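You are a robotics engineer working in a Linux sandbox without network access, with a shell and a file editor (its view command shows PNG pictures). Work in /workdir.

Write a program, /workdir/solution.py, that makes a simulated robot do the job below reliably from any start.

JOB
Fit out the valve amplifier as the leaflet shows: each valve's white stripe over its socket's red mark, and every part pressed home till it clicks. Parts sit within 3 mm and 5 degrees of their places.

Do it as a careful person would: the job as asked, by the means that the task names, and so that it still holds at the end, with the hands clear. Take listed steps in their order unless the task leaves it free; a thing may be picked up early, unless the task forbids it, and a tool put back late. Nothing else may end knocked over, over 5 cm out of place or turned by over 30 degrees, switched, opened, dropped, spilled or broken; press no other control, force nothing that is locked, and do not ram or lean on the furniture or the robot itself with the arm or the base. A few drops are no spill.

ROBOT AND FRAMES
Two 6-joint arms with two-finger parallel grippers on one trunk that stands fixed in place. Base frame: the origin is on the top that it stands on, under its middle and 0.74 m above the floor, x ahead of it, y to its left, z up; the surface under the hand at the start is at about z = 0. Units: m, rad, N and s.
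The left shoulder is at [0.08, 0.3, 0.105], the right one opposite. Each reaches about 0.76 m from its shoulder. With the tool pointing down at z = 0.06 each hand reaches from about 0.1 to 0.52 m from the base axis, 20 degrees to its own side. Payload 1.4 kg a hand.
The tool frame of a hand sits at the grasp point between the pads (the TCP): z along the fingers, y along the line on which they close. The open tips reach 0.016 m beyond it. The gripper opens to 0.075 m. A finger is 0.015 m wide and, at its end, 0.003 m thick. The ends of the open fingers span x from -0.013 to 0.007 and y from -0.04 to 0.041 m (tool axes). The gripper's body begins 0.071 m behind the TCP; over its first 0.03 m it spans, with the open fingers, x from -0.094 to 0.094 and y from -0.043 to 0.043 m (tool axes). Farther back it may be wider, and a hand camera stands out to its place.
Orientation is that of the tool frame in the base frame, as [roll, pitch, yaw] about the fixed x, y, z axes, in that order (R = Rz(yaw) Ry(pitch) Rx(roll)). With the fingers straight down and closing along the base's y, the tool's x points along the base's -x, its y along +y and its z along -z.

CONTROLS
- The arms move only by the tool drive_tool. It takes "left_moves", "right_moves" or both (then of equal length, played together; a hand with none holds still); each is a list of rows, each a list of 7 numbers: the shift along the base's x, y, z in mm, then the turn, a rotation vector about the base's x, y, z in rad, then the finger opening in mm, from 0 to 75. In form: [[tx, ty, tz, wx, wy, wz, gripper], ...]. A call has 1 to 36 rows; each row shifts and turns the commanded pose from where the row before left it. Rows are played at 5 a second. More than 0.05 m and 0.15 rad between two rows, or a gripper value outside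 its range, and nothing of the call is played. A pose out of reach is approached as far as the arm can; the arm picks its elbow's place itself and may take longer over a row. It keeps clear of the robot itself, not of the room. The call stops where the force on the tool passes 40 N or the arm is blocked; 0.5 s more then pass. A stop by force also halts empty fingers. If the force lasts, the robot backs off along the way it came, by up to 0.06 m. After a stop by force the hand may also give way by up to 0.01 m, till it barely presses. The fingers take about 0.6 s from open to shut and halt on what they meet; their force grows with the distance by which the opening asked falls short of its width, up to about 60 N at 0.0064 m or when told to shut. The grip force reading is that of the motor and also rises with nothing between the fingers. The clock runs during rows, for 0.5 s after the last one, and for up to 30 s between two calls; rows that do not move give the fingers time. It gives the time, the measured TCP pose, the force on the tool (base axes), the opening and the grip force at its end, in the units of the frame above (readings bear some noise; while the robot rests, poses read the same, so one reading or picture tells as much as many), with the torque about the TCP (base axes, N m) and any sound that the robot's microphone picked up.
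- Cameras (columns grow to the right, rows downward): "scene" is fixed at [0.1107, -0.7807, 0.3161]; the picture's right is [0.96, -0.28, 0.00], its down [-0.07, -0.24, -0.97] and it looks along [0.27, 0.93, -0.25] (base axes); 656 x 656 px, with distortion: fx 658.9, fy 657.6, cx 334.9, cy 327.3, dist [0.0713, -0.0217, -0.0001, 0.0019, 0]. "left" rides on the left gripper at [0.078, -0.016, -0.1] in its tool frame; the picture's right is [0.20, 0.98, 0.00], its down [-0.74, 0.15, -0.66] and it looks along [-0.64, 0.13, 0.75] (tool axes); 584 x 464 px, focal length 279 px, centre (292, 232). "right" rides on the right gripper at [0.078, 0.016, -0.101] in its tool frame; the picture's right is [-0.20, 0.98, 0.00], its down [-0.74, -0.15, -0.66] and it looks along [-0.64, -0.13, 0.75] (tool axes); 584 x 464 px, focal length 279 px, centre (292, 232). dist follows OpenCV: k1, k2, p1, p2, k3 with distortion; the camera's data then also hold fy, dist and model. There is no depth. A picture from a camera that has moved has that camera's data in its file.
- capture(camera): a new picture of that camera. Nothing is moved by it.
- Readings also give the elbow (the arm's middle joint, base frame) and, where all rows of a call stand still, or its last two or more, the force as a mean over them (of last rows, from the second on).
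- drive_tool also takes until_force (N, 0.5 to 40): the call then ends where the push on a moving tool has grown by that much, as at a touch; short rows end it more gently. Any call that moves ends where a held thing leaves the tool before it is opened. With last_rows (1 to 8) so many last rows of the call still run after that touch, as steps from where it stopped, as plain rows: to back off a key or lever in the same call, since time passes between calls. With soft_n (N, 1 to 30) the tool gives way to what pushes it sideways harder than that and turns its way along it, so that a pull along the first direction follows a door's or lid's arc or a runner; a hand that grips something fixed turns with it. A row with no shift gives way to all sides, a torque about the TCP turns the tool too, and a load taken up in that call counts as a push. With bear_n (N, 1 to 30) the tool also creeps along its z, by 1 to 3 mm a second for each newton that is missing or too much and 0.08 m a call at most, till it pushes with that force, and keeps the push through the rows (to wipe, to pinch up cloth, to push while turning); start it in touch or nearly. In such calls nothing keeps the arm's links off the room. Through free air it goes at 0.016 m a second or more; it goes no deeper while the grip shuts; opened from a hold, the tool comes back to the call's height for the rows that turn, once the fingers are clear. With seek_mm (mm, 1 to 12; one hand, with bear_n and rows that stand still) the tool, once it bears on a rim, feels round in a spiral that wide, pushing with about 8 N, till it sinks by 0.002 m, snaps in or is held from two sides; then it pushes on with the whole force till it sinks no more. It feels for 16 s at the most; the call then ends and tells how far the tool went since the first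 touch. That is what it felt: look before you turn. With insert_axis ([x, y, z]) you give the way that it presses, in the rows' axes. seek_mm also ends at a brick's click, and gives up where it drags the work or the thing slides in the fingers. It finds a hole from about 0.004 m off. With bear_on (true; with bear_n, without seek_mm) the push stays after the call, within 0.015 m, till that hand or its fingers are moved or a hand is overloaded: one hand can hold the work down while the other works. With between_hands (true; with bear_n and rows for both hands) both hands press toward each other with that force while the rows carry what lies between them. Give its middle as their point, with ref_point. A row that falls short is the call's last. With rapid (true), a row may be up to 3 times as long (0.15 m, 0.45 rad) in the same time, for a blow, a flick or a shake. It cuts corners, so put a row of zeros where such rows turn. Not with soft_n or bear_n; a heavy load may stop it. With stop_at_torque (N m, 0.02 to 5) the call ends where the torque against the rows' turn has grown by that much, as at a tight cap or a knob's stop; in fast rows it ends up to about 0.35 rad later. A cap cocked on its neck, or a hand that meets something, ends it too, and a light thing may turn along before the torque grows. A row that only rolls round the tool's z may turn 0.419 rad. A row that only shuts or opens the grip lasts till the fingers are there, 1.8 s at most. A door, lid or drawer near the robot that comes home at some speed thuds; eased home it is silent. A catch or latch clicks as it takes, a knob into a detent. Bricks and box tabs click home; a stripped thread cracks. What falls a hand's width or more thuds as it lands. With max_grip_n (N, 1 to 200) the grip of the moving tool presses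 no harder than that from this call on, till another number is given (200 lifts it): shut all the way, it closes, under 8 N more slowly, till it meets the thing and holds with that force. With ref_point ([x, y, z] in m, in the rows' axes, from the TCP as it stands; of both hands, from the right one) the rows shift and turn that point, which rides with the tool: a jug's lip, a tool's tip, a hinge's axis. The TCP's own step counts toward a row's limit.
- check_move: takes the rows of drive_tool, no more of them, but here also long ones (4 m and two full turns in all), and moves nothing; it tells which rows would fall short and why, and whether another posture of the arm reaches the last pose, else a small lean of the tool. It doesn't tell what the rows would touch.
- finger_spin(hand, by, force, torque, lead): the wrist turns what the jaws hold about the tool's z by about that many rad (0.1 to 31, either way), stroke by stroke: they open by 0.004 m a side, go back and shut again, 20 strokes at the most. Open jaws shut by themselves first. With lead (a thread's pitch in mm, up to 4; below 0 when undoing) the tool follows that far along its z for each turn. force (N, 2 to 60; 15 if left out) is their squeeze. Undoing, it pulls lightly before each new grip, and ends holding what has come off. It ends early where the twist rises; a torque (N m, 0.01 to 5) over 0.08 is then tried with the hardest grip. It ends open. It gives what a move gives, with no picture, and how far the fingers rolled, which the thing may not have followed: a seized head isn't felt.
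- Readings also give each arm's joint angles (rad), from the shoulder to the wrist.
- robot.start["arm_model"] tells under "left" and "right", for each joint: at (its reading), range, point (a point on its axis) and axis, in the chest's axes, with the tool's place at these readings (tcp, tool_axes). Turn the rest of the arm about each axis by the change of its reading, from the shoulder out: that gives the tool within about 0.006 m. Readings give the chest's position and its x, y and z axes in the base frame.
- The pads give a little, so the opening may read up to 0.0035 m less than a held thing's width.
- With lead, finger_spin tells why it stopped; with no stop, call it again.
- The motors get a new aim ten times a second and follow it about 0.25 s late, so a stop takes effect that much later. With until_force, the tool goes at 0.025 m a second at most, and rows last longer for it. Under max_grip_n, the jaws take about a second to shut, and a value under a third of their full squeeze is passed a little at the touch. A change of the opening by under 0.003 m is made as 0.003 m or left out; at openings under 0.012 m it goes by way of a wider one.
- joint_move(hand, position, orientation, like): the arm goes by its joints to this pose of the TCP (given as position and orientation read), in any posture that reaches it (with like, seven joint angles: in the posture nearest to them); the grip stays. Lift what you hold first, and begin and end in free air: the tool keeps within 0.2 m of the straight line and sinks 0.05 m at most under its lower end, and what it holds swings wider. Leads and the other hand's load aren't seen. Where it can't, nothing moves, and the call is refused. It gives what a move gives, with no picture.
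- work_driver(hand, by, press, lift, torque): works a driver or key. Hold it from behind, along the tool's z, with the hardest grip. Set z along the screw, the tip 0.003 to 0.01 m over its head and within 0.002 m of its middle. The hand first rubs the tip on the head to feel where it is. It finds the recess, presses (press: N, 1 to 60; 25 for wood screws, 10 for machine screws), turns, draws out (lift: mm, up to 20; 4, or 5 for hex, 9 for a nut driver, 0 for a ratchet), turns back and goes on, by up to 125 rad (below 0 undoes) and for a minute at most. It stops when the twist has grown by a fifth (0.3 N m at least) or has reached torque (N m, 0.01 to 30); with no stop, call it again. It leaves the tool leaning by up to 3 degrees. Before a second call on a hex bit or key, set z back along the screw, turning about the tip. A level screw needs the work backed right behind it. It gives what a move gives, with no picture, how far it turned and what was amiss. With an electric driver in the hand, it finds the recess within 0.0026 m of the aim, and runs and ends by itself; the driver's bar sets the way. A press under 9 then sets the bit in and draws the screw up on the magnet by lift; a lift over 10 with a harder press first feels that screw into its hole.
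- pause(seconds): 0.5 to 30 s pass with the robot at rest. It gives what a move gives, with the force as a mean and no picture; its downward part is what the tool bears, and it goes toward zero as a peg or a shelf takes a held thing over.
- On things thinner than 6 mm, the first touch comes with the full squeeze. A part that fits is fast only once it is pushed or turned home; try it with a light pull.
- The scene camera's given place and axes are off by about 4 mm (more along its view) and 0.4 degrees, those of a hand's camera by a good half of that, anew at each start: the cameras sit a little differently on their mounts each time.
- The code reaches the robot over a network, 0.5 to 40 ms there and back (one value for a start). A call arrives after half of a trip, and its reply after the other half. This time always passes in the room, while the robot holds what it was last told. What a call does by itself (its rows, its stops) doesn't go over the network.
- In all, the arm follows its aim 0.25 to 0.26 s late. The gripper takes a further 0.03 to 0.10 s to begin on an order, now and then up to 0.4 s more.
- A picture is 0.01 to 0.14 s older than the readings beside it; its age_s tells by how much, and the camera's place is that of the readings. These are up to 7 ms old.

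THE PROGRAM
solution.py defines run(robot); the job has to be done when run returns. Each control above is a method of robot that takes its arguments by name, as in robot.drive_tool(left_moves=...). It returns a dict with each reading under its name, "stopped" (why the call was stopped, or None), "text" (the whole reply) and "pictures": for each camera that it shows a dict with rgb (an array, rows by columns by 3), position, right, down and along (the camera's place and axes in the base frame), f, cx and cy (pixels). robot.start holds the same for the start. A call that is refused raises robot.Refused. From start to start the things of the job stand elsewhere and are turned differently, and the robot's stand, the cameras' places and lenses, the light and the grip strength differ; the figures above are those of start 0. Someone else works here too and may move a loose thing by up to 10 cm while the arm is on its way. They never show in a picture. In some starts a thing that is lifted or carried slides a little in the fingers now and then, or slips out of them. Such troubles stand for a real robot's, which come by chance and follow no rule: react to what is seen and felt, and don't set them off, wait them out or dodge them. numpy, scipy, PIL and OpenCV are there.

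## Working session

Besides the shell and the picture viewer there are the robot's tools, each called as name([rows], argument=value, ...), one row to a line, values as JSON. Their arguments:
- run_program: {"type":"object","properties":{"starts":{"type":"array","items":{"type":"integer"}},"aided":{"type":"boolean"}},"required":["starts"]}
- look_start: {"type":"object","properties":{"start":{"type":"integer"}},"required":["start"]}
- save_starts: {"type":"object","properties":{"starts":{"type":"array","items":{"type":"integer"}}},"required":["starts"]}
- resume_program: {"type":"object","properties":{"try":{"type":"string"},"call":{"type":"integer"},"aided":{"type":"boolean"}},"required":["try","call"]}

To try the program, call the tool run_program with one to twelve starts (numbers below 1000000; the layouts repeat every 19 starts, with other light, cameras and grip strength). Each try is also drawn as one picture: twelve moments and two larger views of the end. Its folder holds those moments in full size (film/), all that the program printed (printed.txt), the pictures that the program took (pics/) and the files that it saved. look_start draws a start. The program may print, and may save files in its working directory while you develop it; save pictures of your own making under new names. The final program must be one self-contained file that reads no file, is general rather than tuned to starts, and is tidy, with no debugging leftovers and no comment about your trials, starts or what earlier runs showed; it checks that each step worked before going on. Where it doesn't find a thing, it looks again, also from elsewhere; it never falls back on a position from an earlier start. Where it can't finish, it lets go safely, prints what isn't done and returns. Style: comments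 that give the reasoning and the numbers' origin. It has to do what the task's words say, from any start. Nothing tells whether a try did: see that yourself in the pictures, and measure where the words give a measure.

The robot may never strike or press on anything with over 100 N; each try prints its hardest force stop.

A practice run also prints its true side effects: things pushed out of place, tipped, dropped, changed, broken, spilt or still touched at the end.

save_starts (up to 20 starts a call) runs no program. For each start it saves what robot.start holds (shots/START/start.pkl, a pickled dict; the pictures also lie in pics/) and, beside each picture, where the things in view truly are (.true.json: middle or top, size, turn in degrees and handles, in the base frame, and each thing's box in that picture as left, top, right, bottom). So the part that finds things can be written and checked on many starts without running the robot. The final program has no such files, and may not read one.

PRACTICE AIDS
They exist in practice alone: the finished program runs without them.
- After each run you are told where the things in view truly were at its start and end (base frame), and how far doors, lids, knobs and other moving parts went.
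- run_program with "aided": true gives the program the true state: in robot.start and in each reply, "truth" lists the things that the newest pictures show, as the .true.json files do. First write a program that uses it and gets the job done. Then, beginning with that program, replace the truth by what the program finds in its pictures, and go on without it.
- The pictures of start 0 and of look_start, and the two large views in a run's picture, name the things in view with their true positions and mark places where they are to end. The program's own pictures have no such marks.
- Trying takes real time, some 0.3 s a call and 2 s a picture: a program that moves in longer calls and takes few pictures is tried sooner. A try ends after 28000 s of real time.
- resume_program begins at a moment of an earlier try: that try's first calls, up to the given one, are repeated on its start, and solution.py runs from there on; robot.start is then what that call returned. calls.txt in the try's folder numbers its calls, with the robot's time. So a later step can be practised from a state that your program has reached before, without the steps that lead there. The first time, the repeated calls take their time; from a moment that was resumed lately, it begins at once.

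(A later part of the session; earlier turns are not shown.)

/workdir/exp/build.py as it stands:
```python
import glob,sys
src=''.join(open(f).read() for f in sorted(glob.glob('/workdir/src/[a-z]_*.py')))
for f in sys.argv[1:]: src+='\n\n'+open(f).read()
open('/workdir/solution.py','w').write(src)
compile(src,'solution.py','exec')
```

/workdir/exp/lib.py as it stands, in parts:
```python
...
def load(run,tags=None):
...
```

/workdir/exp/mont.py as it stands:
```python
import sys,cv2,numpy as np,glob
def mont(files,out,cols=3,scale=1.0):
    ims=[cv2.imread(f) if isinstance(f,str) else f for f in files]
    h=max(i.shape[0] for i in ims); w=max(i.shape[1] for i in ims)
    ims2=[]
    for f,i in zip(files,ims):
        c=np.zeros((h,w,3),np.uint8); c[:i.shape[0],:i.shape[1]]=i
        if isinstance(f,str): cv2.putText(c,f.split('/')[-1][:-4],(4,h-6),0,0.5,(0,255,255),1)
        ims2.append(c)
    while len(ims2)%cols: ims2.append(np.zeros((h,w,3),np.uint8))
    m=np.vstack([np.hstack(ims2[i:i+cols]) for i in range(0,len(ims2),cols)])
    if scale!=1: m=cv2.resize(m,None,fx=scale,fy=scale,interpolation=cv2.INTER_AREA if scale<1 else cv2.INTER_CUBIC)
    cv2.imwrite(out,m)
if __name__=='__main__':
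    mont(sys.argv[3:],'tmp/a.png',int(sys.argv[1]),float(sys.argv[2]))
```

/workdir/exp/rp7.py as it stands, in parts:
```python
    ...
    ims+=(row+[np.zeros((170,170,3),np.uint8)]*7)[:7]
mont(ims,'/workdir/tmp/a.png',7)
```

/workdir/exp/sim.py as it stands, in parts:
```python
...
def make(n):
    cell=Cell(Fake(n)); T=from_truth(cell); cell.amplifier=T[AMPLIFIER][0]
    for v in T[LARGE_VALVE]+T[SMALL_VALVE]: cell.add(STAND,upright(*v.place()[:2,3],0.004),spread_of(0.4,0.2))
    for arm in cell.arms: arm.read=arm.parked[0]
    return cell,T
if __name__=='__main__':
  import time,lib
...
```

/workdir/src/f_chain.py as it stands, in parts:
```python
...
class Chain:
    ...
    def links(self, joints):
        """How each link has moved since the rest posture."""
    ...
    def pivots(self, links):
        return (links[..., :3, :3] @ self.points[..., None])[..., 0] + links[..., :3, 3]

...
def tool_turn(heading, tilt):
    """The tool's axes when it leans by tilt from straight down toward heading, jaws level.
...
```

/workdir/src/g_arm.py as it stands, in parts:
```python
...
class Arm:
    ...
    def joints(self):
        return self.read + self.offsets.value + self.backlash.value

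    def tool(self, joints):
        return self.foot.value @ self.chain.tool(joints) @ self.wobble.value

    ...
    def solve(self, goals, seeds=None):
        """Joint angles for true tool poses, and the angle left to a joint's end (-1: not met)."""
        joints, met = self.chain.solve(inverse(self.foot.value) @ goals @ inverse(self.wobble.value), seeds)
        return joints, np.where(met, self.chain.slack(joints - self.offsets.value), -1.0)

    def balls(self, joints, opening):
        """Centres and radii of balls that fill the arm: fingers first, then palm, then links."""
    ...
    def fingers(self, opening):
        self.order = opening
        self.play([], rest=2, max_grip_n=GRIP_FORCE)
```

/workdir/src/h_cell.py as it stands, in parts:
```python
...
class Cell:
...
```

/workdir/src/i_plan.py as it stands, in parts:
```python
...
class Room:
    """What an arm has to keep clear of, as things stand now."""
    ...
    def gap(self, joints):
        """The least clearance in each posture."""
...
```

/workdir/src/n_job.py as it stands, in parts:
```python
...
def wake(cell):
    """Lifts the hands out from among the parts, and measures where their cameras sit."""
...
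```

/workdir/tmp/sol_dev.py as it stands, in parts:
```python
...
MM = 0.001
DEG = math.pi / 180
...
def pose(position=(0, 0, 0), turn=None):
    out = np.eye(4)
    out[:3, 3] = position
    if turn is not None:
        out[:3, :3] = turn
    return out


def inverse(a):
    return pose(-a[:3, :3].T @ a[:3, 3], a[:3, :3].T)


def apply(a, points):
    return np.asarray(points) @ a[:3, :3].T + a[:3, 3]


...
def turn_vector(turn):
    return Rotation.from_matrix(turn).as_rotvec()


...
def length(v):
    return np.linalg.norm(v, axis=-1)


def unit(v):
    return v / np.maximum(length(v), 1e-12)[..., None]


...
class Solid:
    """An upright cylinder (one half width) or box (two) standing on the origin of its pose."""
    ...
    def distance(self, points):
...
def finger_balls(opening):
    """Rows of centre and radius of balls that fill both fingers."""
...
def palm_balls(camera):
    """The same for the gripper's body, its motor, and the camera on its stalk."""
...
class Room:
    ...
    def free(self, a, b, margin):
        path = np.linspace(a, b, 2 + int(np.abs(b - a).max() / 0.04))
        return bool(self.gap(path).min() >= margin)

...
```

```bash
cd /workdir && grep -l check_move exp/*.py; ls runs | head -40; cat exp/base.py | head -60; for f in $(grep -l check_move exp/e*.py); do echo "## $f"; cat $f; done
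```

```text
exp/e7.py
002_start4
003_start7
004_start6
005_start9
006_start0
007_start0
007_start11
007_start5
007_start9
008_start7
009_start7
010_start0
010_start9
011_start10
012_start10
012_start14
012_start3
013_start10
014_start10
015_start10
016_start10
017_start20
018_start20
019_start20
019_start22
019_start24
019_start27
019_start31
019_start33
019_start36
020_start0
021_start0
022_start0
023_start0
024_start0
025_start100
025_start101
025_start97
025_start98
026_start114
import numpy as np, pickle, time, os
from scipy.spatial.transform import Rotation as Rot
DOWN=np.diag([-1.,1.,-1.])
def Rz(a): return Rot.from_euler('z',a).as_matrix()
def Ry(a): return Rot.from_euler('y',a).as_matrix()
def Rx(a): return Rot.from_euler('x',a).as_matrix()
class A:
    def __init__(s,robot):
        s.r=robot; s.last=robot.start; s.log=[]
    def pose(s,h):
        return np.array(s.last[h+'_position']),Rot.from_euler('xyz',s.last[h+'_orientation']).as_matrix()
    def drive(s,h,rows,**k):
        t=time.time()
        s.last=s.r.drive_tool(**{h+'_moves':[list(map(float,r)) for r in rows]},**k)
        s.dt=time.time()-t
        return s.last
    def go(s,h,p,R,g=75,step=0.03,rest=1,**k):
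        p0,R0=s.pose(h)
        d=np.array(p)-p0; w=Rot.from_matrix(R@R0.T).as_rotvec()
        n=max(1,int(np.ceil(max(np.linalg.norm(d)/step,np.linalg.norm(w)/0.12))))
        rows=[[*(d/n*1000),*(w/n),g]]*n+[[0]*6+[g]]*rest
        r=s.drive(h,rows,**k)
        p1,R1=s.pose(h)
        print('go',h,np.round(p,4),'err mm',np.round((p1-p)*1000,1),'deg',np.round(np.degrees(Rot.from_matrix(R1@R.T).as_rotvec()),2),'F',r[h+'_wrist_force'],'stop',r['stopped'],'pics',list(r.get('pictures',{})),'dt %.1f'%s.dt)
        return r
    def cap(s,c,tag=''):
        t=time.time()
        r=s.r.capture(camera=c)
        s.log.append((tag,c,r,dict(s.last)))
        print('cap',c,tag,'%.1f'%(time.time()-t))
        return r
    def save(s):
        pickle.dump(s.log,open('log.pkl','wb'))
import numpy as np, pickle
from scipy.spatial.transform import Rotation as Rot
IDX=[0,1,3,4,5,6]
class Kin:
    def __init__(s,start,h):
        m=start['arm_model'][h]; c=np.array(start['chest position'])
        s.at=np.array(m['at'])[IDX]; s.rng=np.array(m['range'])[IDX]
        s.pt=np.array(m['point'])[IDX]+c; s.ax=np.array(m['axis'])[IDX]; s.ax/=np.linalg.norm(s.ax,axis=1)[:,None]
        s.tcp=np.array(m['tcp'])+c; s.R=Rot.from_matrix(np.array(m['tool_axes']).T).as_matrix()
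    def fk(s,q,full=False):
        R=np.eye(3); t=np.zeros(3); P=[];Z=[]
        for i in range(6):
            P.append(R@s.pt[i]+t); Z.append(R@s.ax[i])
            Ri=Rot.from_rotvec(s.ax[i]*(q[i]-s.at[i])).as_matrix()
            t=t+R@(s.pt[i]-Ri@s.pt[i]); R=R@Ri
        if full: return R@s.tcp+t,R@s.R,np.array(P),np.array(Z)
        return R@s.tcp+t,R@s.R
    def ik(s,p,R,q0,it=40):
        q=np.array(q0,float)
        for _ in range(it):
            p1,R1,P,Z=s.fk(q,True)
            e=np.r_[p-p1,Rot.from_matrix(R@R1.T).as_rotvec()*0.2]
            if np.abs(e).max()<1e-5: return q
            J=np.vstack([np.cross(Z,p1-P).T,Z.T*0.2])
            d=np.linalg.solve(J.T@J+1e-5*np.eye(6),J.T@e)
            q+=d/max(1,np.abs(d).max()/0.4)
        return None
## exp/e7.py
def run(robot):
    robot=Spy(robot); cell=Cell(robot); L,R=cell.arms
    rise(cell)
    for arm in (R,L): park(cell,arm)
    rng=np.random.default_rng(1); out=[]
    Room.CLUTTER=0.0
    while len(out)<220:
        a=rng.uniform(-30,130)*DEG; r=rng.uniform(0.08,0.34)
        goal=pose(R.base+[r*math.cos(a),r*math.sin(a),rng.choice([0.02,0.02,0.2])],tool_turn(a+rng.uniform(-115,115)*DEG,rng.uniform(-20,40)*DEG))
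        j,sl=R.solve(goal)
        if sl[0]<0.06: continue
        room=Room(cell,R,0.05,work=goal[:3,3]); g=room.gap(j)[0]
        if g>0.016 or g<-0.03: continue
        up=raised(goal,0.2 if goal[2,3]<0.1 else 0.05); ju,s2=R.solve(up)
        if s2[0]<0.06 or room.gap(ju)[0]<g: continue
        route=room.route(R.joints(),ju[0],0.015)
        if route is None: continue
        c=np.array([R.joints(),*route,j[0]]); path=np.vstack([np.linspace(x,y,9)[:-1] for x,y in zip(c,c[1:])]+[j])
        tools=R.chain.tool(path)
        rows=[[float(v) for v in np.r_[(b[:3,3]-a[:3,3])/MM,turn_vector(b[:3,:3]@a[:3,:3].T),50]] for a,b in zip(tools,tools[1:])]
        res=robot.r.check_move(right_moves=rows)
        out.append((g,room.gap(path).min(),goal,res['text']))
    pickle.dump(out,open('chk.pkl','wb'))
```

```bash
cd /workdir && ls runs/*/chk.pkl; cd exp; cat lib.py; python3 - <<'E'
import pickle,glob,collections,re
from lib import *
from sim import make
f=glob.glob('/workdir/runs/*/chk.pkl')[-1]; D=pickle.load(open(f,'rb'))
print(len(D))
for d in D[:6]: print(d[0],d[3]); print()
print(collections.Counter(re.sub(r'[-\d.]+','#',d[3])[:160] for d in D).most_common(12))
cell,T=make(1)
L,R=cell.arms
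print(L.base,L.chain.points,L.chain.range)
for arm,q in ((L,[-1.18,-0.721,2.627,0.834,0.641,-1.182]),(R,[2.18,-0.298,2.368,1.271,1.833,-0.92])):
    q=np.array(q); c,r=arm.balls(q,0.05); at=arm.chain.pivots(arm.chain.links(q))
    print(at.round(3)); 
    hand=c[:-12]; 
    for s in arm.pedestal+Room.POST: 
        d=s.distance(hand)-r[:-12]; i=np.argmin(d); print(round(d[i],4),i,len(hand),hand[i].round(3),r[i])
    d=length(hand[:,None]-c[-6:][None])-r[:-12,None]-0.035; print('own',d.min(),np.unravel_index(np.argmin(d),d.shape))
E
```

```text
runs/018_start20/chk.pkl
import glob,sys,pickle
sys.path.insert(0,'/workdir/exp')
from mont import mont
for _f in sorted(glob.glob('/workdir/src/[a-z]_*.py')):
    exec(compile(open(_f).read(),_f,'exec'))
np.set_printoptions(precision=3,suppress=True,linewidth=200)
def overlay(picture,items,S=2,crop=None,flip=False,gamma=0.7):
    im=cv2.resize(((picture.rgb[...,::-1]/255)**gamma*255).astype(np.uint8),None,fx=S,fy=S,interpolation=cv2.INTER_CUBIC)
    allp=[]
    for table,place in items:
        s=EdgeSearch(picture,table,place,3)
        if not len(s.points): continue
        gap,tr=s.pull(s.shift(place),0.8)
        for p,t in zip(s.pixels,tr):
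            cv2.circle(im,tuple(np.rint(((p+0.5)*S-0.5)*8).astype(int)),8,(0,255,0) if t>0.6 else (0,0,255),-1,cv2.LINE_AA,3)
        allp.append(s.pixels)
    if crop is True and allp:
        p=np.vstack(allp); lo=np.maximum(p.min(0)-12,0); hi=p.max(0)+12; crop=(*lo,*hi)
    if crop not in (None,True):
        x0,y0,x1,y1=[int(c*S) for c in crop]; im=im[y0:y1,x0:x1]
    return np.ascontiguousarray(im[::-1,::-1]) if flip else im
def read_tool(last,h): return pose(last[h+'_position'],Rotation.from_euler('xyz',last[h+'_orientation']).as_matrix())
def load(run,tags=None):
    out=[]
    for tag,c,r,last in pickle.load(open(glob.glob(f'/workdir/runs/{run}*/log.pkl')[0],'rb')):
        if tags and tag not in tags: continue
        p=Picture(r['pictures'][c]); p.truth=r.get('truth'); p.last=last; p.tag=tag; p.cam=c
        if c!='scene':
            p.tool=read_tool(last,c); p.mount=inverse(p.tool)@p.read; mask_own_hand(p,p.mount,last[c+'_gripper_width'])
        out.append(p)
    return out
220
-0.02840341402423152 right hand would fall short: row 13, 14, 15, 16 (row 13: the arm would meet the robot's body; short by 0.019 m and 0.0 rad; no clear posture reaches the last pose from here; it does with the tool turned by [0.332, 0.367, 0.175] rad about the base axes)

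-0.008823128399925573 every row is in reach

-0.014724721094491577 right hand would fall short: row 13, 14, 15, 16 (row 13: the arm would meet the robot's body; short by 0.012 m and 0.0 rad; no clear posture reaches the last pose from here; it does with the tool turned by [-0.524, 0.017, 0.0] rad about the base axes)

-0.011665910317721719 right hand would fall short: row 13, 14, 15, 16 (row 13: the arm would meet the robot's body; short by 0.004 m and 0.0 rad; no clear posture reaches the last pose from here; it does with the tool turned by [0.209, 0.105, 0.122] rad about the base axes)

-0.02642623699757128 right hand would fall short: row 13, 14, 15, 16 (row 13: the arm would meet the robot's body; short by 0.007 m and 0.0 rad; no clear posture reaches the last pose from here; it does with the tool turned by [-0.471, 0.175, -0.175] rad about the base axes)

-0.011534932860781737 every row is in reach

[('every row is in reach', 64), ("right hand would fall short: row #, #, #, # (row #: the arm would meet the robot's body; short by # m and # rad; no clear posture reaches the last pose from her", 36), ("right hand would fall short: row #, # (row #: the arm would meet the robot's body; short by # m and # rad; no clear posture reaches the last pose from here; it ", 27), ("right hand would fall short: row #, #, # (row #: the arm would meet the robot's body; short by # m and # rad; no clear posture reaches the last pose from here; ", 23), ("right hand would fall short: row #, #, #, #, #, #, #, #, # (row #: the arm would meet the robot's body; short by # m and # rad; no clear posture reaches the las", 19), ("right hand would fall short: row # (row #: the arm would meet the robot's body; short by # m and # rad; no clear posture reaches the last pose from here; it doe", 13), ("right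 hand would fall short: row #, #, #, #, # (row #: the arm would meet the robot's body; short by # m and # rad; no clear posture reaches the last pose from ", 8), ("right hand would fall short: row #, #, #, #, #, #, # (row #: the arm would meet the robot's body; short by # m and # rad; no clear posture reaches the last pose", 5), ("right hand would fall short: row #, # (row #: the arm would meet the robot's body; short by # m and # rad; another posture of the arm reaches the last pose)", 4), ("right hand would fall short: row #, #, #, #, #, # (row #: the arm would meet the robot's body; short by # m and # rad; no clear posture reaches the last pose fr", 4), ("right hand would fall short: row #, #, #, #, #, #, # (row #: the arm would meet the robot's body; short by # m and # rad; another posture of the arm reaches the", 4), ("right hand would fall short: row #, #, # (row #: the arm would meet the robot's body; short by # m and # rad; another posture of the arm reaches the last pose)", 3)]
[0.06 0.3  0.  ] [[0.06  0.3   0.064]
 [0.07  0.317 0.105]
 [0.119 0.403 0.35 ]
 [0.245 0.622 0.351]
 [0.265 0.656 0.277]
 [0.245 0.622 0.242]] [[-2.583  3.019]
 [-1.536  2.059]
 [ 0.035  3.054]
 [-1.536  1.536]
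 [ 0.035  3.107]
 [-2.059  2.059]]
[[0.06  0.3   0.064]
 [0.068 0.318 0.105]
 [0.001 0.157 0.303]
 [0.097 0.389 0.279]
 [0.122 0.45  0.227]
 [0.137 0.413 0.192]]
0.0509 133 143 [0.085 0.415 0.07 ] 0.018000000000000002
0.0322 133 143 [0.085 0.415 0.07 ] 0.018000000000000002
0.3273 124 143 [0.154 0.38  0.127] 0.016
0.3576 124 143 [0.154 0.38  0.127] 0.016
own 0.07846900071440312 (np.int64(124), np.int64(5))
[[ 0.06  -0.3    0.064]
 [ 0.049 -0.284  0.105]
 [ 0.093 -0.347  0.357]
 [-0.047 -0.147  0.293]
 [-0.06  -0.128  0.212]
 [-0.027 -0.16   0.187]]
0.059 33 143 [ 0.053 -0.189  0.072] 0.0030843750000000003
0.021 107 143 [ 0.041 -0.199  0.126] 0.0135
0.0415 102 143 [ 0.001 -0.122  0.112] 0.0135
0.0475 141 143 [-0.06  -0.128  0.212] 0.036
own 0.04797896156616384 (np.int64(107), np.int64(5))
```

```bash
cd /workdir && cat > exp/e8.py <<'E'
import pickle,time
def run(robot):
    cell=Cell(robot); L,R=cell.arms
    wake(cell)
    rng=np.random.default_rng(int(robot.start['left_position'][0]*1e4)); out=[]
    Room.CLUTTER=0.0
    t0=time.time()
    while len(out)<700:
        arm=R if len(out)%4 else L; s=-arm.sign
        room=Room(cell,arm,0.05,work=[0.2,0,0])
        a=rng.uniform(-40,135)*DEG*s; r=rng.uniform(0.06,0.32)
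        goal=pose(arm.base+[r*math.cos(a),r*math.sin(a),rng.choice([0.02,0.06,0.1,0.16,0.25])],tool_turn(a+rng.uniform(-125,125)*DEG,rng.uniform(-35,80)*DEG))
        j,sl=arm.solve(goal)
        if sl[0]<0.04 or room.gap(j)[0]>0.02: continue
        d=unit(rng.normal(size=3)); d[2]=abs(d[2])
        for dist in (0.04,0.08,0.12):
            up=pose(dist*d)@goal; ju,s2=arm.solve(up,j[0])
            if s2[0]>0.06 and room.gap(ju)[0]>0.04: break
        else: continue
        path=np.linspace(arm.joints(),ju[0],13)
        if room.gap(path).min()<0.035: continue
        path=np.vstack([path,np.linspace(ju[0],j[0],25)[1:]])
        tools=arm.chain.tool(path); w=float(rng.choice([0,50,75]))
        rows=[[float(v) for v in np.r_[(b[:3,3]-a[:3,3])/MM,turn_vector(b[:3,:3]@a[:3,:3].T),w]] for a,b in zip(tools,tools[1:])]
        res=robot.check_move(**{arm.side+'_moves':rows})
        out.append((arm.side,path,w,res['text']))
        if len(out)==1: print(res)
    print(time.time()-t0)
    pickle.dump(out,open('chk.pkl','wb'))
E
python3 exp/build.py exp/e8.py
```

```text
(no output)
```

run_program(starts=[20], aided=true)

```text
start 20: the program ran to its end; ended at 68 s after 706 calls; force stops 0; side effects: none; picture: runs/027_start20/film.png
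truly, at the start (base frame, m): valve amplifier middle [0.246, 0.15, 0.048], turned -90.0 degrees; large valve middle [0.371, 0.4, 0.059], turned -89.0 degrees; large valve middle [0.301, 0.399, 0.059], turned -89.0 degrees; small valve middle [0.231, 0.398, 0.044], turned -89.0 degrees; shield can middle [0.245, -0.171, 0.047], turned -88.0 degrees; valve guard middle [0.4, -0.167, 0.062], turned -88.0 degrees; valve guard middle [0.32, -0.169, 0.062], turned -88.0 degrees; volume knob middle [-0.036, -0.147, 0.01], turned 61.0 degrees; balance knob middle [0.156, 0.397, 0.014], turned -89.0 degrees; teal t-shirt middle [0.269, -0.432, 0.05], its own corners (two of the hem, then the upper outer ends) [[0.226, -0.53, 0.006], [0.245, -0.498, 0.005], [0.309, -0.528, 0.035], [0.294, -0.528, 0.008]], the middle of its top edge [0.291, -0.373, 0.083], 12% lying open; guard tray middle [0.29, -0.17, 0.007], turned -88.0 degrees; washing basket middle [0.275, -0.428, 0.035], turned 180.0 degrees; valve tray middle [0.266, 0.399, 0.01], turned -89.0 degrees; yellow drive middle [0.445, 0.575, -0.182], turned -90.0 degrees; amplifier leaflet middle [0.529, 0.132, 0.133], turned -91.0 degrees
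truly, at the end (base frame, m): valve amplifier middle [0.246, 0.15, 0.048], turned -90.0 degrees; large valve middle [0.371, 0.4, 0.059], turned -89.0 degrees; large valve middle [0.301, 0.399, 0.059], turned -89.0 degrees; small valve middle [0.231, 0.398, 0.044], turned -89.0 degrees; valve guard middle [0.4, -0.167, 0.062], turned -88.0 degrees; valve guard middle [0.32, -0.169, 0.062], turned -88.0 degrees; volume knob middle [-0.036, -0.147, 0.01], turned 61.0 degrees; balance knob middle [0.156, 0.397, 0.014], turned -89.0 degrees; teal t-shirt middle [0.269, -0.432, 0.05], its own corners (two of the hem, then the upper outer ends) [[0.226, -0.53, 0.006], [0.245, -0.498, 0.005], [0.309, -0.528, 0.035], [0.294, -0.528, 0.008]], the middle of its top edge [0.291, -0.373, 0.083], 12% lying open; washing basket middle [0.275, -0.428, 0.035], turned 180.0 degrees; valve tray middle [0.266, 0.399, 0.01], turned -89.0 degrees; guard tray middle [0.29, -0.17, 0.007], turned -88.0 degrees; amplifier leaflet middle [0.529, 0.132, 0.133], turned -91.0 degrees
{'stopped': None, 'text': 'every row is in reach', 'every row is in reach': '', 'truth': [{'name': 'valve amplifier', 'centre': [0.246, 0.15, 0.048], 'size': [0.23, 0.17, 0.096], 'yaw': -90.0, 'tilt': 0, 'foot_top_z': [0.0, 0.096]}, {'name': 'large valve', 'centre': [0.371, 0.4, 0.059], 'size': [0.037, 0.037, 0.107], 'yaw': -89.0, 'tilt': 0, 'foot_top_z': [0.005, 0.112]}, {'name': 'large valve', 'centre': [0.301, 0.399, 0.059], 'size': [0.037, 0.037, 0.107], 'yaw': -89.0, 'tilt': 0, 'foot_top_z': [0.005, 0.112]}, {'name': 'small valve', 'centre': [0.231, 0.398, 0.044], 'size': [0.028, 0.028, 0.078], 'yaw': -89.0, 'tilt': 0, 'foot_top_z': [0.005, 0.083]}, {'name': 'shield can', 'centre': [0.245, -0.171, 0.047], 'size':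 [0.037, 0.035, 0.086], 'yaw': -88.0, 'tilt': 0, 'foot_top_z': [0.004, 0.09]}, {'name': 'valve guard', 'centre': [0.4, -0.167, 0.062], 'size': [0.05, 0.048, 0.116], 'yaw': -88.0, 'tilt': 0, 'foot_top_z': [0.004, 0.12]}, {'name': 'valve guard', 'centre': [0.32, -0.169, 0.062], 'size': [0.05, 0.048, 0.116], 'yaw': -88.0, 'tilt': 0, 'foot_top_z': [0.004, 0.12]}, {'name': 'volume knob', 'centre': [-0.036, -0.147, 0.01], 'size': [0.032, 0.032, 0.02], 'yaw': 61.0, 'tilt': 0, 'foot_top_z': [0.0, 0.02]}, {'name': 'balance knob', 'centre': [0.156, 0.397, 0.014], 'size': [0.024, 0.024, 0.02], 'yaw': -89.0, 'tilt': 0, 'foot_top_z': [0.004, 0.024]}, {'name': 'teal t-shirt', 'centre': [0.269, -0.432, 0.05], 'corners': [[0.364, -0.512, 0.009], [0.387, -0.386, 0.014], [0.183, -0.344, 0.072], [0.167, -0.527, 0.019]], 'top_z': 0.145, 'own_corners': [[0.226, -0.53, 0.006], [0.245, -0.498, 0.005], [0.309, -0.528, 0.035], [0.294, -0.528, 0.008]], 'lies_open': 0.12, 'neck': [0.291, -0.373, 0.083]}, {'name': 'washing basket', 'centre': [0.275, -0.428, 0.035], 'size': [0.3, 0.232, 0.07], 'yaw': 180.0, 'tilt': 0, 'foot_top_z': [0.0, 0.07]}, {'name': 'valve tray', 'centre': [0.266, 0.399, 0.01], 'size': [0.14, 0.3, 0.019], 'yaw': -89.0, 'tilt': 0, 'foot_top_z': [0.0, 0.019]}, {'name': 'guard tray', 'centre': [0.29, -0.17, 0.007], 'size': [0.14, 0.3, 0.013], 'yaw': -88.0, 'tilt': 0, 'foot_top_z': [0.0, 0.013]}, {'name': 'amplifier leaflet', 'centre': [0.529, 0.132, 0.133], 'size': [0.42, 0.193, 0.265], 'yaw': -91.0, 'tilt': 0, 'foot_top_z': [0.0, 0.265]}], 'pictures': {}}
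173.07695627212524
```

```bash
cd /workdir/exp && cat > self1.py <<'E'
import pickle,glob,collections,re
from lib import *
from sim import make
D=pickle.load(open('/workdir/runs/027_start20/chk.pkl','rb'))
cell,T=make(1); A={a.side:a for a in cell.arms}
B=[];free=[]
for side,path,w,text in D:
    arm=A[side]
    m=re.search(r'\(row (\d+): ([^;]*); short by ([\d.]+) m and ([\d.]+)',text)
    if not m: free.append((side,path[-1],w)); continue
    n=int(m.group(1))
    if 'body' not in m.group(2): continue
    t=arm.chain.tool(path[n-1:n+1]); step=length(t[1,:3,3]-t[0,:3,3]); sh=float(m.group(3))
    f=np.clip(1-sh/max(step,1e-4),-3,1)
    B.append((side,path[n-1]+f*(path[n]-path[n-1]),w,n,step,sh,float(m.group(4)),path[n]))
if __name__=='__main__':
  print(len(B),len(free),collections.Counter(re.sub(r'[-\d.]+','#',d[3].split('(')[-1])[:60] for d in D).most_common(12))
  for side,q,w,n,step,sh,sr,qn in B[:70]:
    arm=A[side]; c,r=arm.balls(q,w*MM); hand=c[:-12]; out=[]
    ax=[Solid(pose(arm.base),1e-4,0.11)]+Room.POST
    for s in ax:
        d=s.distance(hand)-r[:-12]; i=np.argmin(d); p=apply(inverse(arm.chain.tool(q)),hand[i])*1e3; out.append('%4.0f [%4.0f %4.0f %4.0f] z%3.0f'%(d[i]*1e3,*p,hand[i,2]*1e3))
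    d=length(hand[:,None]-c[-6:][None])-r[:-12,None]
    print(side[0],int(w),n,'%.0f/%.0f'%(sh*1e3,step*1e3),' | '.join(out),'own %.0f'%(d.min()*1e3))
E
python3 self1.py
```

```text
174 526 [('every row is in reach', 526), ("row #: the arm would meet the robot's body; short by # m and", 174)]
r 0 29 6/5   63 [  85   15 -106] z138 |  102 [ -82   35  -78] z120 |  138 [ -82   35  -78] z120 own 52
r 50 30 3/3   73 [   1  -38  -51] z 80 |  244 [  85   15 -106] z152 |  276 [  85   15 -106] z152 own 73
r 50 25 3/5   68 [  85   15 -106] z 93 |   83 [ -21   38  -51] z137 |  117 [ -21   38  -51] z137 own 85
r 50 36 4/4   54 [   1  -38  -51] z142 |  182 [  85   15 -106] z129 |  214 [  85   15 -106] z129 own 53
l 50 34 4/5   58 [  85  -16 -107] z160 |  280 [  85  -16 -107] z160 |  308 [  85  -16 -107] z160 own 48
r 0 30 4/3   84 [  -4   35  -78] z140 |  105 [ -82   35  -78] z131 |  138 [ -82   35  -78] z131 own 76
r 0 29 3/5   72 [  85   15 -106] z159 |  295 [  85   15 -106] z159 |  323 [  85   15 -106] z159 own 44
l 0 36 3/3   52 [  85  -16 -107] z151 |  151 [  -5   -2   14] z158 |  186 [  -5   -2   14] z158 own 55
r 75 23 4/5   68 [   1   51  -51] z110 |  194 [ -85   51  -51] z145 |  227 [ -85   51  -51] z145 own 74
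r 0 33 4/3   93 [   1  -13  -51] z161 |  188 [  85   15 -106] z211 |  208 [  85   15 -106] z211 own 79
r 75 24 5/5   87 [   1  -51  -51] z115 |   47 [   5   39   14] z 63 |   80 [   6   41   -1] z 76 own 79
r 0 29 4/5   72 [   5   -6  -19] z141 |  118 [ -85  -13  -51] z196 |  113 [ -85  -13  -51] z196 own 31
r 75 33 3/3   62 [   5  -43  -19] z123 |  194 [  85   15 -106] z200 |  213 [  85   15 -106] z200 own 60
r 75 29 5/3   74 [   1   51  -51] z112 |   95 [ -85  -51  -51] z150 |  129 [ -85  -51  -51] z150 own 77
r 0 30 4/5   64 [  85   15 -106] z146 |  190 [  85   15 -106] z146 |  212 [  -4   35  -78] z215 own 75
r 0 27 5/5   98 [   5   -4   -6] z125 |  177 [  85   15 -106] z236 |  174 [  85   15 -106] z236 own 87
l 50 34 3/3   63 [   1   39  -51] z152 |  118 [   1  -39  -51] z152 |  145 [   1  -39  -51] z152 own 59
r 75 31 5/6   58 [  85   15 -106] z172 |   79 [ -19   41   -1] z126 |  103 [ -85   51  -51] z200 own 44
r 75 30 5/5   57 [  85   15 -106] z 85 |  266 [   1   51  -51] z103 |  297 [   1   51  -51] z103 own 78
l 0 35 4/5   63 [  85  -16 -107] z 46 |  184 [  85  -16 -107] z 46 |  218 [  85  -16 -107] z 46 own 86
r 75 21 5/5   72 [ -21  -51  -51] z118 |   71 [   5   39   14] z 64 |   91 [  85   15 -106] z203 own 72
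l 75 30 6/5   61 [   1  -51  -51] z121 |  200 [ -85  -51  -51] z176 |  232 [ -85  -51  -51] z176 own 65
r 75 36 3/3   64 [   1   51  -51] z113 |  245 [ -21   51  -51] z114 |  277 [ -21   51  -51] z114 own 59
r 75 31 3/3  169 [ -42  -51  -51] z114 |   10 [   2   47  -38] z101 |  -14 [  85   15 -106] z170 own 157
r 0 27 6/5   78 [  -4   35  -78] z122 |  122 [ -66  -33 -166] z180 |  153 [ -66  -33 -166] z180 own 74
r 0 31 4/5   83 [  -4   35  -78] z119 |  198 [ -82   35  -78] z103 |  232 [ -82   35  -78] z103 own 69
r 0 35 4/5  264 [  -4   35  -78] z 96 |  -20 [ -53   10  -38] z 85 |   -0 [ -85   13  -51] z113 own 232
r 75 27 5/5   67 [   5  -43  -19] z122 |  173 [  85   15 -106] z215 |  186 [  85   15 -106] z215 own 58
l 75 30 4/5   66 [   1   51  -51] z 86 |  153 [  85  -16 -107] z144 |  189 [  85  -16 -107] z144 own 82
r 0 30 5/5   63 [  85   15 -106] z132 |  277 [  85   15 -106] z132 |  308 [  85   15 -106] z132 own 51
r 0 30 5/5   55 [  85   15 -106] z166 |  244 [  85   15 -106] z166 |  273 [  85   15 -106] z166 own 45
l 50 35 3/3   61 [   5   27   14] z 50 |  217 [  85  -16 -107] z191 |  244 [  85  -16 -107] z191 own 65
r 75 28 4/5   57 [   1   51  -51] z140 |   76 [   1  -51  -51] z140 |   93 [   1  -51  -51] z140 own 51
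l 75 33 3/3   58 [   1   51  -51] z 71 |  188 [   5   39   14] z 19 |  226 [  85  -16 -107] z164 own 77
r 0 33 3/3   91 [ -43  -35  -78] z188 |  108 [  -4   35  -78] z186 |  102 [  85   15 -106] z209 own 77
l 75 33 3/5  129 [   1   51  -51] z 81 |  -33 [ -63  -51  -51] z 72 |    6 [ -42  -51  -51] z 75 own 127
r 75 30 4/5   63 [  85   15 -106] z191 |   97 [ -28   43  -12] z143 |   74 [ -85   51  -51] z200 own 34
r 0 29 3/5   62 [  85   15 -106] z181 |  182 [  -4   35  -78] z163 |  214 [  -4   35  -78] z163 own 38
r 50 27 6/5   79 [   1   39  -51] z116 |  148 [ -85   38  -51] z130 |  182 [ -85   38  -51] z130 own 81
l 50 33 3/3   62 [  85  -16 -107] z 96 |  177 [  85  -16 -107] z 96 |  207 [  85  -16 -107] z 96 own 80
r 75 33 5/5   66 [   4  -45  -27] z134 |  248 [  85   15 -106] z206 |  277 [  85   15 -106] z206 own 58
r 0 31 5/5   83 [ -43  -35  -78] z154 |  229 [  85   15 -106] z194 |  262 [  85   15 -106] z194 own 76
r 50 35 5/5   66 [   1  -39  -51] z119 |  231 [  85   15 -106] z159 |  263 [  85   15 -106] z159 own 69
l 0 31 3/5   62 [  85  -16 -107] z 96 |  205 [  85  -16 -107] z 96 |  236 [  85  -16 -107] z 96 own 78
r 0 33 6/5   58 [  85   15 -106] z126 |  122 [ -82   35  -78] z133 |  157 [ -82   35  -78] z133 own 58
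r 50 28 5/5   63 [  85   15 -106] z191 |  234 [  85   15 -106] z191 |  254 [  85   15 -106] z191 own 32
r 50 24 4/5   72 [   5  -31  -19] z124 |  174 [  85   15 -106] z209 |  184 [  85   15 -106] z209 own 66
r 75 28 3/3   63 [   1  -51  -51] z112 |  133 [  85   15 -106] z183 |  159 [  85   15 -106] z183 own 65
r 75 35 3/3   59 [   1   51  -51] z152 |  239 [ -21   51  -51] z159 |  270 [ -21   51  -51] z159 own 55
r 75 20 6/5   86 [   1   51  -51] z123 |   59 [ -82   35  -78] z127 |   91 [ -85   51  -51] z100 own 77
l 50 32 8/5  250 [  85  -16 -107] z 81 |  -25 [  -9  -27   10] z 74 |   11 [ -23  -29   -6] z 96 own 232
r 75 33 4/5   63 [  85   15 -106] z186 |  237 [   1   51  -51] z153 |  270 [   1   51  -51] z153 own 40
l 50 27 5/5   70 [   1   38  -51] z137 |   83 [  85  -16 -107] z168 |  101 [  85  -16 -107] z168 own 69
l 0 33 3/5   71 [  85  -16 -107] z180 |  284 [  85  -16 -107] z180 |  309 [  85  -16 -107] z180 own 47
r 75 25 5/5   67 [   5  -43  -12] z127 |  246 [  85   15 -106] z222 |  272 [  85   15 -106] z222 own 57
r 75 29 5/5   59 [  85   15 -106] z155 |  260 [  85   15 -106] z155 |  290 [  85   15 -106] z155 own 48
r 0 32 4/5   67 [  85   15 -106] z194 |  177 [ -62   35  -78] z214 |  197 [ -82   35  -78] z220 own 30
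r 50 35 3/3   50 [  85   15 -106] z125 |  150 [   1   39  -51] z 73 |  183 [   1   39  -51] z 73 own 44
l 0 29 5/5   64 [  85  -16 -107] z188 |  244 [  85  -16 -107] z188 |  267 [  85  -16 -107] z188 own 40
r 0 35 5/5   61 [  85   15 -106] z135 |  119 [ -24   35  -78] z151 |  154 [ -24   35  -78] z151 own 57
r 50 26 4/5   79 [ -21  -38  -51] z105 |   91 [  85   15 -106] z125 |  127 [  85   15 -106] z125 own 80
r 0 32 4/4   52 [  85   15 -106] z 36 |  108 [  -5    2   14] z 59 |  144 [  -5    2   14] z 59 own 71
l 0 32 5/5   59 [  85  -16 -107] z 78 |  286 [  -4  -35  -78] z132 |  318 [  -4  -35  -78] z132 own 83
r 75 34 3/5  139 [   1  -51  -51] z113 |  -23 [ -42   45  -27] z 80 |   -4 [ -42   51  -51] z103 own 124
r 50 31 3/3   71 [   4  -32  -27] z136 |   66 [ -85   39  -51] z138 |   95 [ -85   39  -51] z138 own 58
r 0 29 7/5   64 [  85   15 -106] z179 |   65 [ -85  -13  -51] z146 |   47 [ -82  -35  -78] z172 own 40
r 50 27 5/5   50 [  85   15 -106] z163 |  222 [   1   38  -51] z183 |  252 [   1   38  -51] z183 own 45
r 50 24 5/5   79 [   1  -38  -51] z103 |  160 [  85   15 -106] z121 |  195 [  85   15 -106] z121 own 81
l 0 29 4/3   86 [ -43   35  -78] z164 |  278 [  -4   35  -78] z179 |  307 [  -4   35  -78] z179 own 73
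r 75 29 3/3   85 [   1  -51  -51] z 88 |   49 [ -21   51  -51] z 92 |   80 [   1   51  -51] z 88 own 94
```

```bash
cd /workdir && cat > exp/e8.py <<'E'
import pickle,time
def run(robot):
    cell=Cell(robot); L,R=cell.arms
    wake(cell)
    rng=np.random.default_rng(int(robot.start['left_position'][0]*1e4)+5); out=[]
    Room.CLUTTER=0.0
    t0=time.time()
    for w in (75.0,45.0,0.0):
      for arm in cell.arms: arm.fingers(w*MM)
      n0=len(out)
      while len(out)-n0<450:
        arm=R if len(out)%4 else L; s=-arm.sign
        room=Room(cell,arm,0.05,work=[0.2,0,0])
        a=rng.uniform(-50,135)*DEG*s; r=rng.uniform(0.03,0.32)
        goal=pose(arm.base+[r*math.cos(a),r*math.sin(a),rng.choice([0.02,0.02,0.06,0.1,0.16,0.25])],tool_turn(a+rng.uniform(-125,125)*DEG,rng.uniform(-35,80)*DEG))
        j,sl=arm.solve(goal)
        if sl[0]<0.02 or room.gap(j)[0]>-0.012: continue
        d=unit(rng.normal(size=3))
        for dist in (0.05,0.08,0.11):
            up=pose(dist*d)@goal; ju,s2=arm.solve(up,j[0])
            if s2[0]>0.06 and room.gap(ju)[0]>0.03: break
        else: continue
        path=np.linspace(arm.read,ju[0],9)
        if room.gap(path).min()<0.028: continue
        path=np.vstack([path,np.linspace(ju[0],j[0],29)[1:]])
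        tools=arm.chain.tool(path)
        rows=[[float(v) for v in np.r_[(b[:3,3]-a[:3,3])/MM,turn_vector(b[:3,:3]@a[:3,:3].T),w]] for a,b in zip(tools,tools[1:])]
        res=robot.check_move(**{arm.side+'_moves':rows})
        out.append((arm.side,path,w,res['text']))
    print(time.time()-t0)
    pickle.dump(out,open('chk.pkl','wb'))
E
python3 exp/build.py exp/e8.py
```

```text
(no output)
```

run_program(starts=[20])

```text
start 20: the program ran to its end; ended at 494 s after 1362 calls; force stops 0; side effects: none; picture: runs/028_start20/film.png
truly, at the start (base frame, m): valve amplifier middle [0.246, 0.15, 0.048], turned -90.0 degrees; large valve middle [0.371, 0.4, 0.059], turned -89.0 degrees; large valve middle [0.301, 0.399, 0.059], turned -89.0 degrees; small valve middle [0.231, 0.398, 0.044], turned -89.0 degrees; shield can middle [0.245, -0.171, 0.047], turned -88.0 degrees; valve guard middle [0.4, -0.167, 0.062], turned -88.0 degrees; valve guard middle [0.32, -0.169, 0.062], turned -88.0 degrees; volume knob middle [-0.036, -0.147, 0.01], turned 61.0 degrees; balance knob middle [0.156, 0.397, 0.014], turned -89.0 degrees; teal t-shirt middle [0.269, -0.432, 0.05], its own corners (two of the hem, then the upper outer ends) [[0.226, -0.53, 0.006], [0.245, -0.498, 0.005], [0.309, -0.528, 0.035], [0.294, -0.528, 0.008]], the middle of its top edge [0.291, -0.373, 0.083], 12% lying open; guard tray middle [0.29, -0.17, 0.007], turned -88.0 degrees; washing basket middle [0.275, -0.428, 0.035], turned 180.0 degrees; valve tray middle [0.266, 0.399, 0.01], turned -89.0 degrees; yellow drive middle [0.445, 0.575, -0.182], turned -90.0 degrees; amplifier leaflet middle [0.529, 0.132, 0.133], turned -91.0 degrees
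truly, at the end (base frame, m): valve amplifier middle [0.246, 0.15, 0.048], turned -90.0 degrees; large valve middle [0.371, 0.4, 0.059], turned -89.0 degrees; large valve middle [0.301, 0.399, 0.059], turned -89.0 degrees; small valve middle [0.231, 0.398, 0.044], turned -89.0 degrees; valve guard middle [0.4, -0.167, 0.062], turned -88.0 degrees; valve guard middle [0.32, -0.169, 0.062], turned -88.0 degrees; volume knob middle [-0.036, -0.147, 0.01], turned 61.0 degrees; balance knob middle [0.156, 0.397, 0.014], turned -89.0 degrees; teal t-shirt middle [0.269, -0.432, 0.05], its own corners (two of the hem, then the upper outer ends) [[0.226, -0.53, 0.006], [0.245, -0.498, 0.005], [0.309, -0.528, 0.035], [0.294, -0.528, 0.008]], the middle of its top edge [0.291, -0.373, 0.083], 12% lying open; washing basket middle [0.275, -0.428, 0.035], turned 180.0 degrees; valve tray middle [0.266, 0.399, 0.01], turned -89.0 degrees; guard tray middle [0.29, -0.17, 0.007], turned -88.0 degrees; amplifier leaflet middle [0.529, 0.132, 0.133], turned -91.0 degrees
1040.7238626480103
```

```bash
cd /workdir/exp && cat > self2.py <<'E'
import pickle,glob,collections,re
from lib import *
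from sim import make
from scipy.optimize import least_squares
cell,T=make(1); A={a.side:a for a in cell.arms}
rows=[]
for run in ('027','028'):
  for side,path,w,text in pickle.load(open(f'/workdir/runs/{run}_start20/chk.pkl','rb')):
    if run=='027': w=75.
    m=re.search(r'\(row (\d+): ([^;]*); short by ([\d.]+) m and ([\d.]+)',text)
    if not m: rows.append((side,w,path[-1],path[-1],0)); continue
    n=int(m.group(1))
    if 'body' in m.group(2) and n>(13 if run=='027' else 9): rows.append((side,w,path[n-1],path[n],1))
print(len(rows),sum(r[4] for r in rows))
# frames, mirrored to the right arm
M=np.diag([1,-1,1,1.])
def frames(side,q):
    ch=A[side].chain; l=ch.links(q); tool=l[5]@ch.rest_tool
    z=np.zeros(6); l0=ch.links(z)
    # link frames that are the identity at zero angles
    f=[l[i]@inverse(l0[i]) for i in range(6)]
    out=np.array([np.eye(4)]+f+[tool])
    return M@out@M if side=='left' else out
F=np.array([frames(s,(a+b)/2) for s,w,a,b,y in rows]); Y=np.array([r[4] for r in rows]); W=np.array([r[1] for r in rows])
if __name__=='__main__':
    ch=A['right'].chain; print(ch.pivots(ch.links(np.zeros(6))), ch.tool(np.zeros(6)))
    ch=A['left'].chain; print(ch.pivots(ch.links(np.zeros(6))))
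    pickle.dump((F,Y,W),open('/workdir/tmp/self.pkl','wb'))
E
python3 self2.py
```

```text
2048 980
[[ 0.06  -0.3    0.064]
 [ 0.08  -0.3    0.105]
 [ 0.08  -0.3    0.369]
 [ 0.02  -0.3    0.614]
 [-0.019 -0.3    0.688]
 [ 0.02  -0.265  0.688]] [[ 1.     0.     0.     0.064]
 [-0.    -0.     1.    -0.134]
 [ 0.    -1.    -0.     0.688]
 [ 0.     0.     0.     1.   ]]
[[ 0.06   0.3    0.064]
 [ 0.08   0.3    0.105]
 [ 0.08   0.3    0.369]
 [ 0.02   0.3    0.614]
 [-0.02   0.3    0.688]
 [ 0.02   0.265  0.688]]
```

```bash
cd /workdir/exp && cat > self3.py <<'E'
import pickle,sys
from lib import *
from scipy.optimize import least_squares
F,Y,W=pickle.load(open('/workdir/tmp/self.pkl','rb'))
F=F.copy(); F[:,:,:3,3]*=1e3
def to(fr,P): return P@np.swapaxes(fr[:,:3,:3],1,2)+fr[:,None,:3,3]
def seg(P,a,b):
    d=b-a; t=np.clip(((P-a[:,None])*d[:,None]).sum(-1)/((d*d).sum(-1)[:,None]+1e-9),0,1)
    return length(P-a[:,None]-t[...,None]*d[:,None])
BF=[0,1,1,2,2,0,0]
B0=np.array([[60,-300,0,60,-300,50,55],[60,-300,70,80,-300,105,55],[80,-325,105,80,-275,105,50],[80,-300,105,80,-300,200,45],[80,-300,200,80,-300,369,45],[0,0,0,0,0,50,60],[-12,0,80,-217,0,640,44.]])
H0=np.array([[85,16,-106,22],[-4,35,-70,22],[-4,-35,-70,22],[-82,35,-70,22],[-82,-35,-70,22],[-44,0,-120,36],[-44,0,-170,36],[0,42,5,8],[0,-42,5,8],[-10,45,-25,16],[-10,-45,-25,16],[-44,35,-70,22],[-44,-35,-70,22],[35,8,-113,12.]])
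def gaps(x):
    B=x[:B0.size].reshape(B0.shape); H=x[B0.size:].reshape(H0.shape)
    P=to(F[:,7],H[:,:3]); out=[]
    for f,b in zip(BF,B):
        e=to(F[:,f],b[:6].reshape(2,3)); out.append(seg(P,e[:,0],e[:,1])-b[6]-H[:,3])
    return np.stack(out,1)
x0=np.r_[B0.ravel(),H0.ravel()]
def res(x,T):
    g=gaps(x).reshape(len(Y),-1); m=g.min(1); g=m-T*np.log(np.exp(-(g-m[:,None])/T).sum(1))
    return np.r_[np.where(Y==1,g,np.minimum(g,0)),(x-x0)*0.08]
x=x0
for T in (3,1,0.3):
    x=least_squares(res,x,args=(T,),loss='soft_l1',f_scale=2,max_nfev=25).x
    G=gaps(x); g=G.reshape(len(Y),-1).min(1)
    print(T,np.percentile(g[Y==1],[0,1,5,25,50,75,95,99,100]),np.percentile(g[Y==0],[0,1,5]))
np.set_printoptions(precision=0)
print(x[:B0.size].reshape(B0.shape)); print(x[B0.size:].reshape(H0.shape))
idx=G.reshape(len(Y),-1).argmin(1)[Y==1]; print(np.bincount(idx,minlength=G[0].size).reshape(G[0].shape))
for w in (0,45,75): print(w,np.median(g[(Y==1)&(W==w)]),np.percentile(g[(Y==1)&(W==w)],[5,95]))
pickle.dump(x,open('/workdir/tmp/selfx.pkl','wb'))
E
time python3 self3.py
```

```text
3 [-22.536 -10.509  -6.34   -1.676   0.782   3.774  10.037  21.635  31.688] [-31.669 -12.845  -4.657]
1 [-16.155 -10.08   -6.673  -1.486   0.4     2.834   9.477  18.912  43.277] [-22.134  -8.888  -3.821]
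0.3 [-12.668  -8.647  -6.194  -1.64    0.414   2.693   8.478  18.266  37.371] [-17.685  -8.067  -3.128]
[[  32. -243.   88.  102. -188.   92.    5.]
 [  60. -300.   70.  102. -304.  116.   11.]
 [ 130. -322.  150.  112. -280.  142.    1.]
 [ 166. -305.  104.  169. -308.  166.    6.]
 [  80. -300.  200.   80. -300.  369.   45.]
 [ -47.  -89.  108.   42.  -55.  105.    7.]
 [  67.  -11.   89. -169.  -88.  646.    3.]]
[[  34.    6. -133.   20.]
 [   5.   40. -115.    4.]
 [ -30.  -25. -129.    8.]
 [ -73.   31. -104.    9.]
 [ -67.  -25. -116.   10.]
 [ -19.   24. -119.    2.]
 [   1.    5. -167.   15.]
 [  -4.   19.  -31.   10.]
 [ -16.  -24.  -29.   11.]
 [ -27.   37.  -60.    4.]
 [ -11.  -39. -104.    4.]
 [ -27.   52. -122.    5.]
 [ -43.  -51. -101.    5.]
 [   1.    1. -117.   13.]]
[[  5   0   0   1   0   0   0  21  19   3   0   0   0   1]
 [  0   2   0   0   0   0   0   2   1   0   0   1   3   0]
 [ 30   6   3   0   0   0   4   2   5   0   1  12   2   0]
 [295  62  50   0   6  22  25  18  22   7  70  41  49  49]
 [  0   0   0   0   0   0   0   0   0   0   0   0   0   0]
 [  4   0   0   2   3   0   0  12  13   3   0   0   1   1]
 [ 18   6   0  24  10   1   1  18   7   9   1   5   1   0]]
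0 0.11594605101221589 [-6.  6.]
45 0.7409359875939465 [-5. 10.]
75 0.384068416968006 [-6.  9.]
real	1m47.498s
user	1m47.571s
sys	0m6.444s
```

```bash
cd /workdir/exp && cat > self4.py <<'E'
import pickle,sys
from lib import *
from scipy.optimize import least_squares
F,Y,W=pickle.load(open('/workdir/tmp/self.pkl','rb'))
F=F.copy(); F[:,:,:3,3]*=1e3
def to(fr,P): return P@np.swapaxes(fr[:,:3,:3],1,2)+fr[:,None,:3,3]
def seg(P,a,b):
    d=b-a; t=np.clip(((P-a[:,None])*d[:,None]).sum(-1)/((d*d).sum(-1)[:,None]+1e-9),0,1)
    return length(P-a[:,None]-t[...,None]*d[:,None])
H=np.vstack([finger_balls(0.075),palm_balls(np.array([78,16,-101])*MM)])*1e3
P=to(F[:,7],H[:,:3])
# where do the hand's balls get to, in each frame? lower envelope shows the body's shape
import cv2
ims=[]
for f,name in ((0,'base'),(1,'l1'),(2,'l2')):
    Q=to(np.linalg.inv(F[:,f]),np.zeros((1,3)))*0+ (P-F[:,f,None,:3,3])@F[:,f,:3,:3]
    g=np.stack(np.meshgrid(np.arange(-100,260,4.),[-300],np.arange(-40,400,4.),indexing='ij'),-1).reshape(-1,3)
    from scipy.spatial import cKDTree
    sel=Y>=0
    def field(g):
        out=np.full(len(g),1e3)
        for r in np.unique(H[:,3].round()):
            k=H[:,3].round()==r
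            out=np.minimum(out,cKDTree(Q[:,k].reshape(-1,3)).query(g)[0]-r)
        return out
    a=field(g).reshape(90,-1).T[::-1]
    g2=np.stack(np.meshgrid(np.arange(-100,260,4.),np.arange(-520,-80,4.),[105],indexing='ij'),-1).reshape(-1,3)
    b=field(g2).reshape(90,-1).T[::-1]
    im=np.vstack([a,b]); im=cv2.applyColorMap(np.uint8(np.clip((im+10)*3,0,255)),cv2.COLORMAP_JET)
    im=cv2.resize(im,None,fx=4,fy=4,interpolation=cv2.INTER_NEAREST)
    cv2.circle(im,(180,400-105),4,(255,255,255),-1); cv2.circle(im,(180,440+220),4,(255,255,255),-1)
    ims.append(im)
cv2.imwrite('/workdir/tmp/a.png',np.hstack(ims))
E
time python3 self4.py
```

```text
real	0m2.661s
user	0m2.695s
sys	0m0.107s
```

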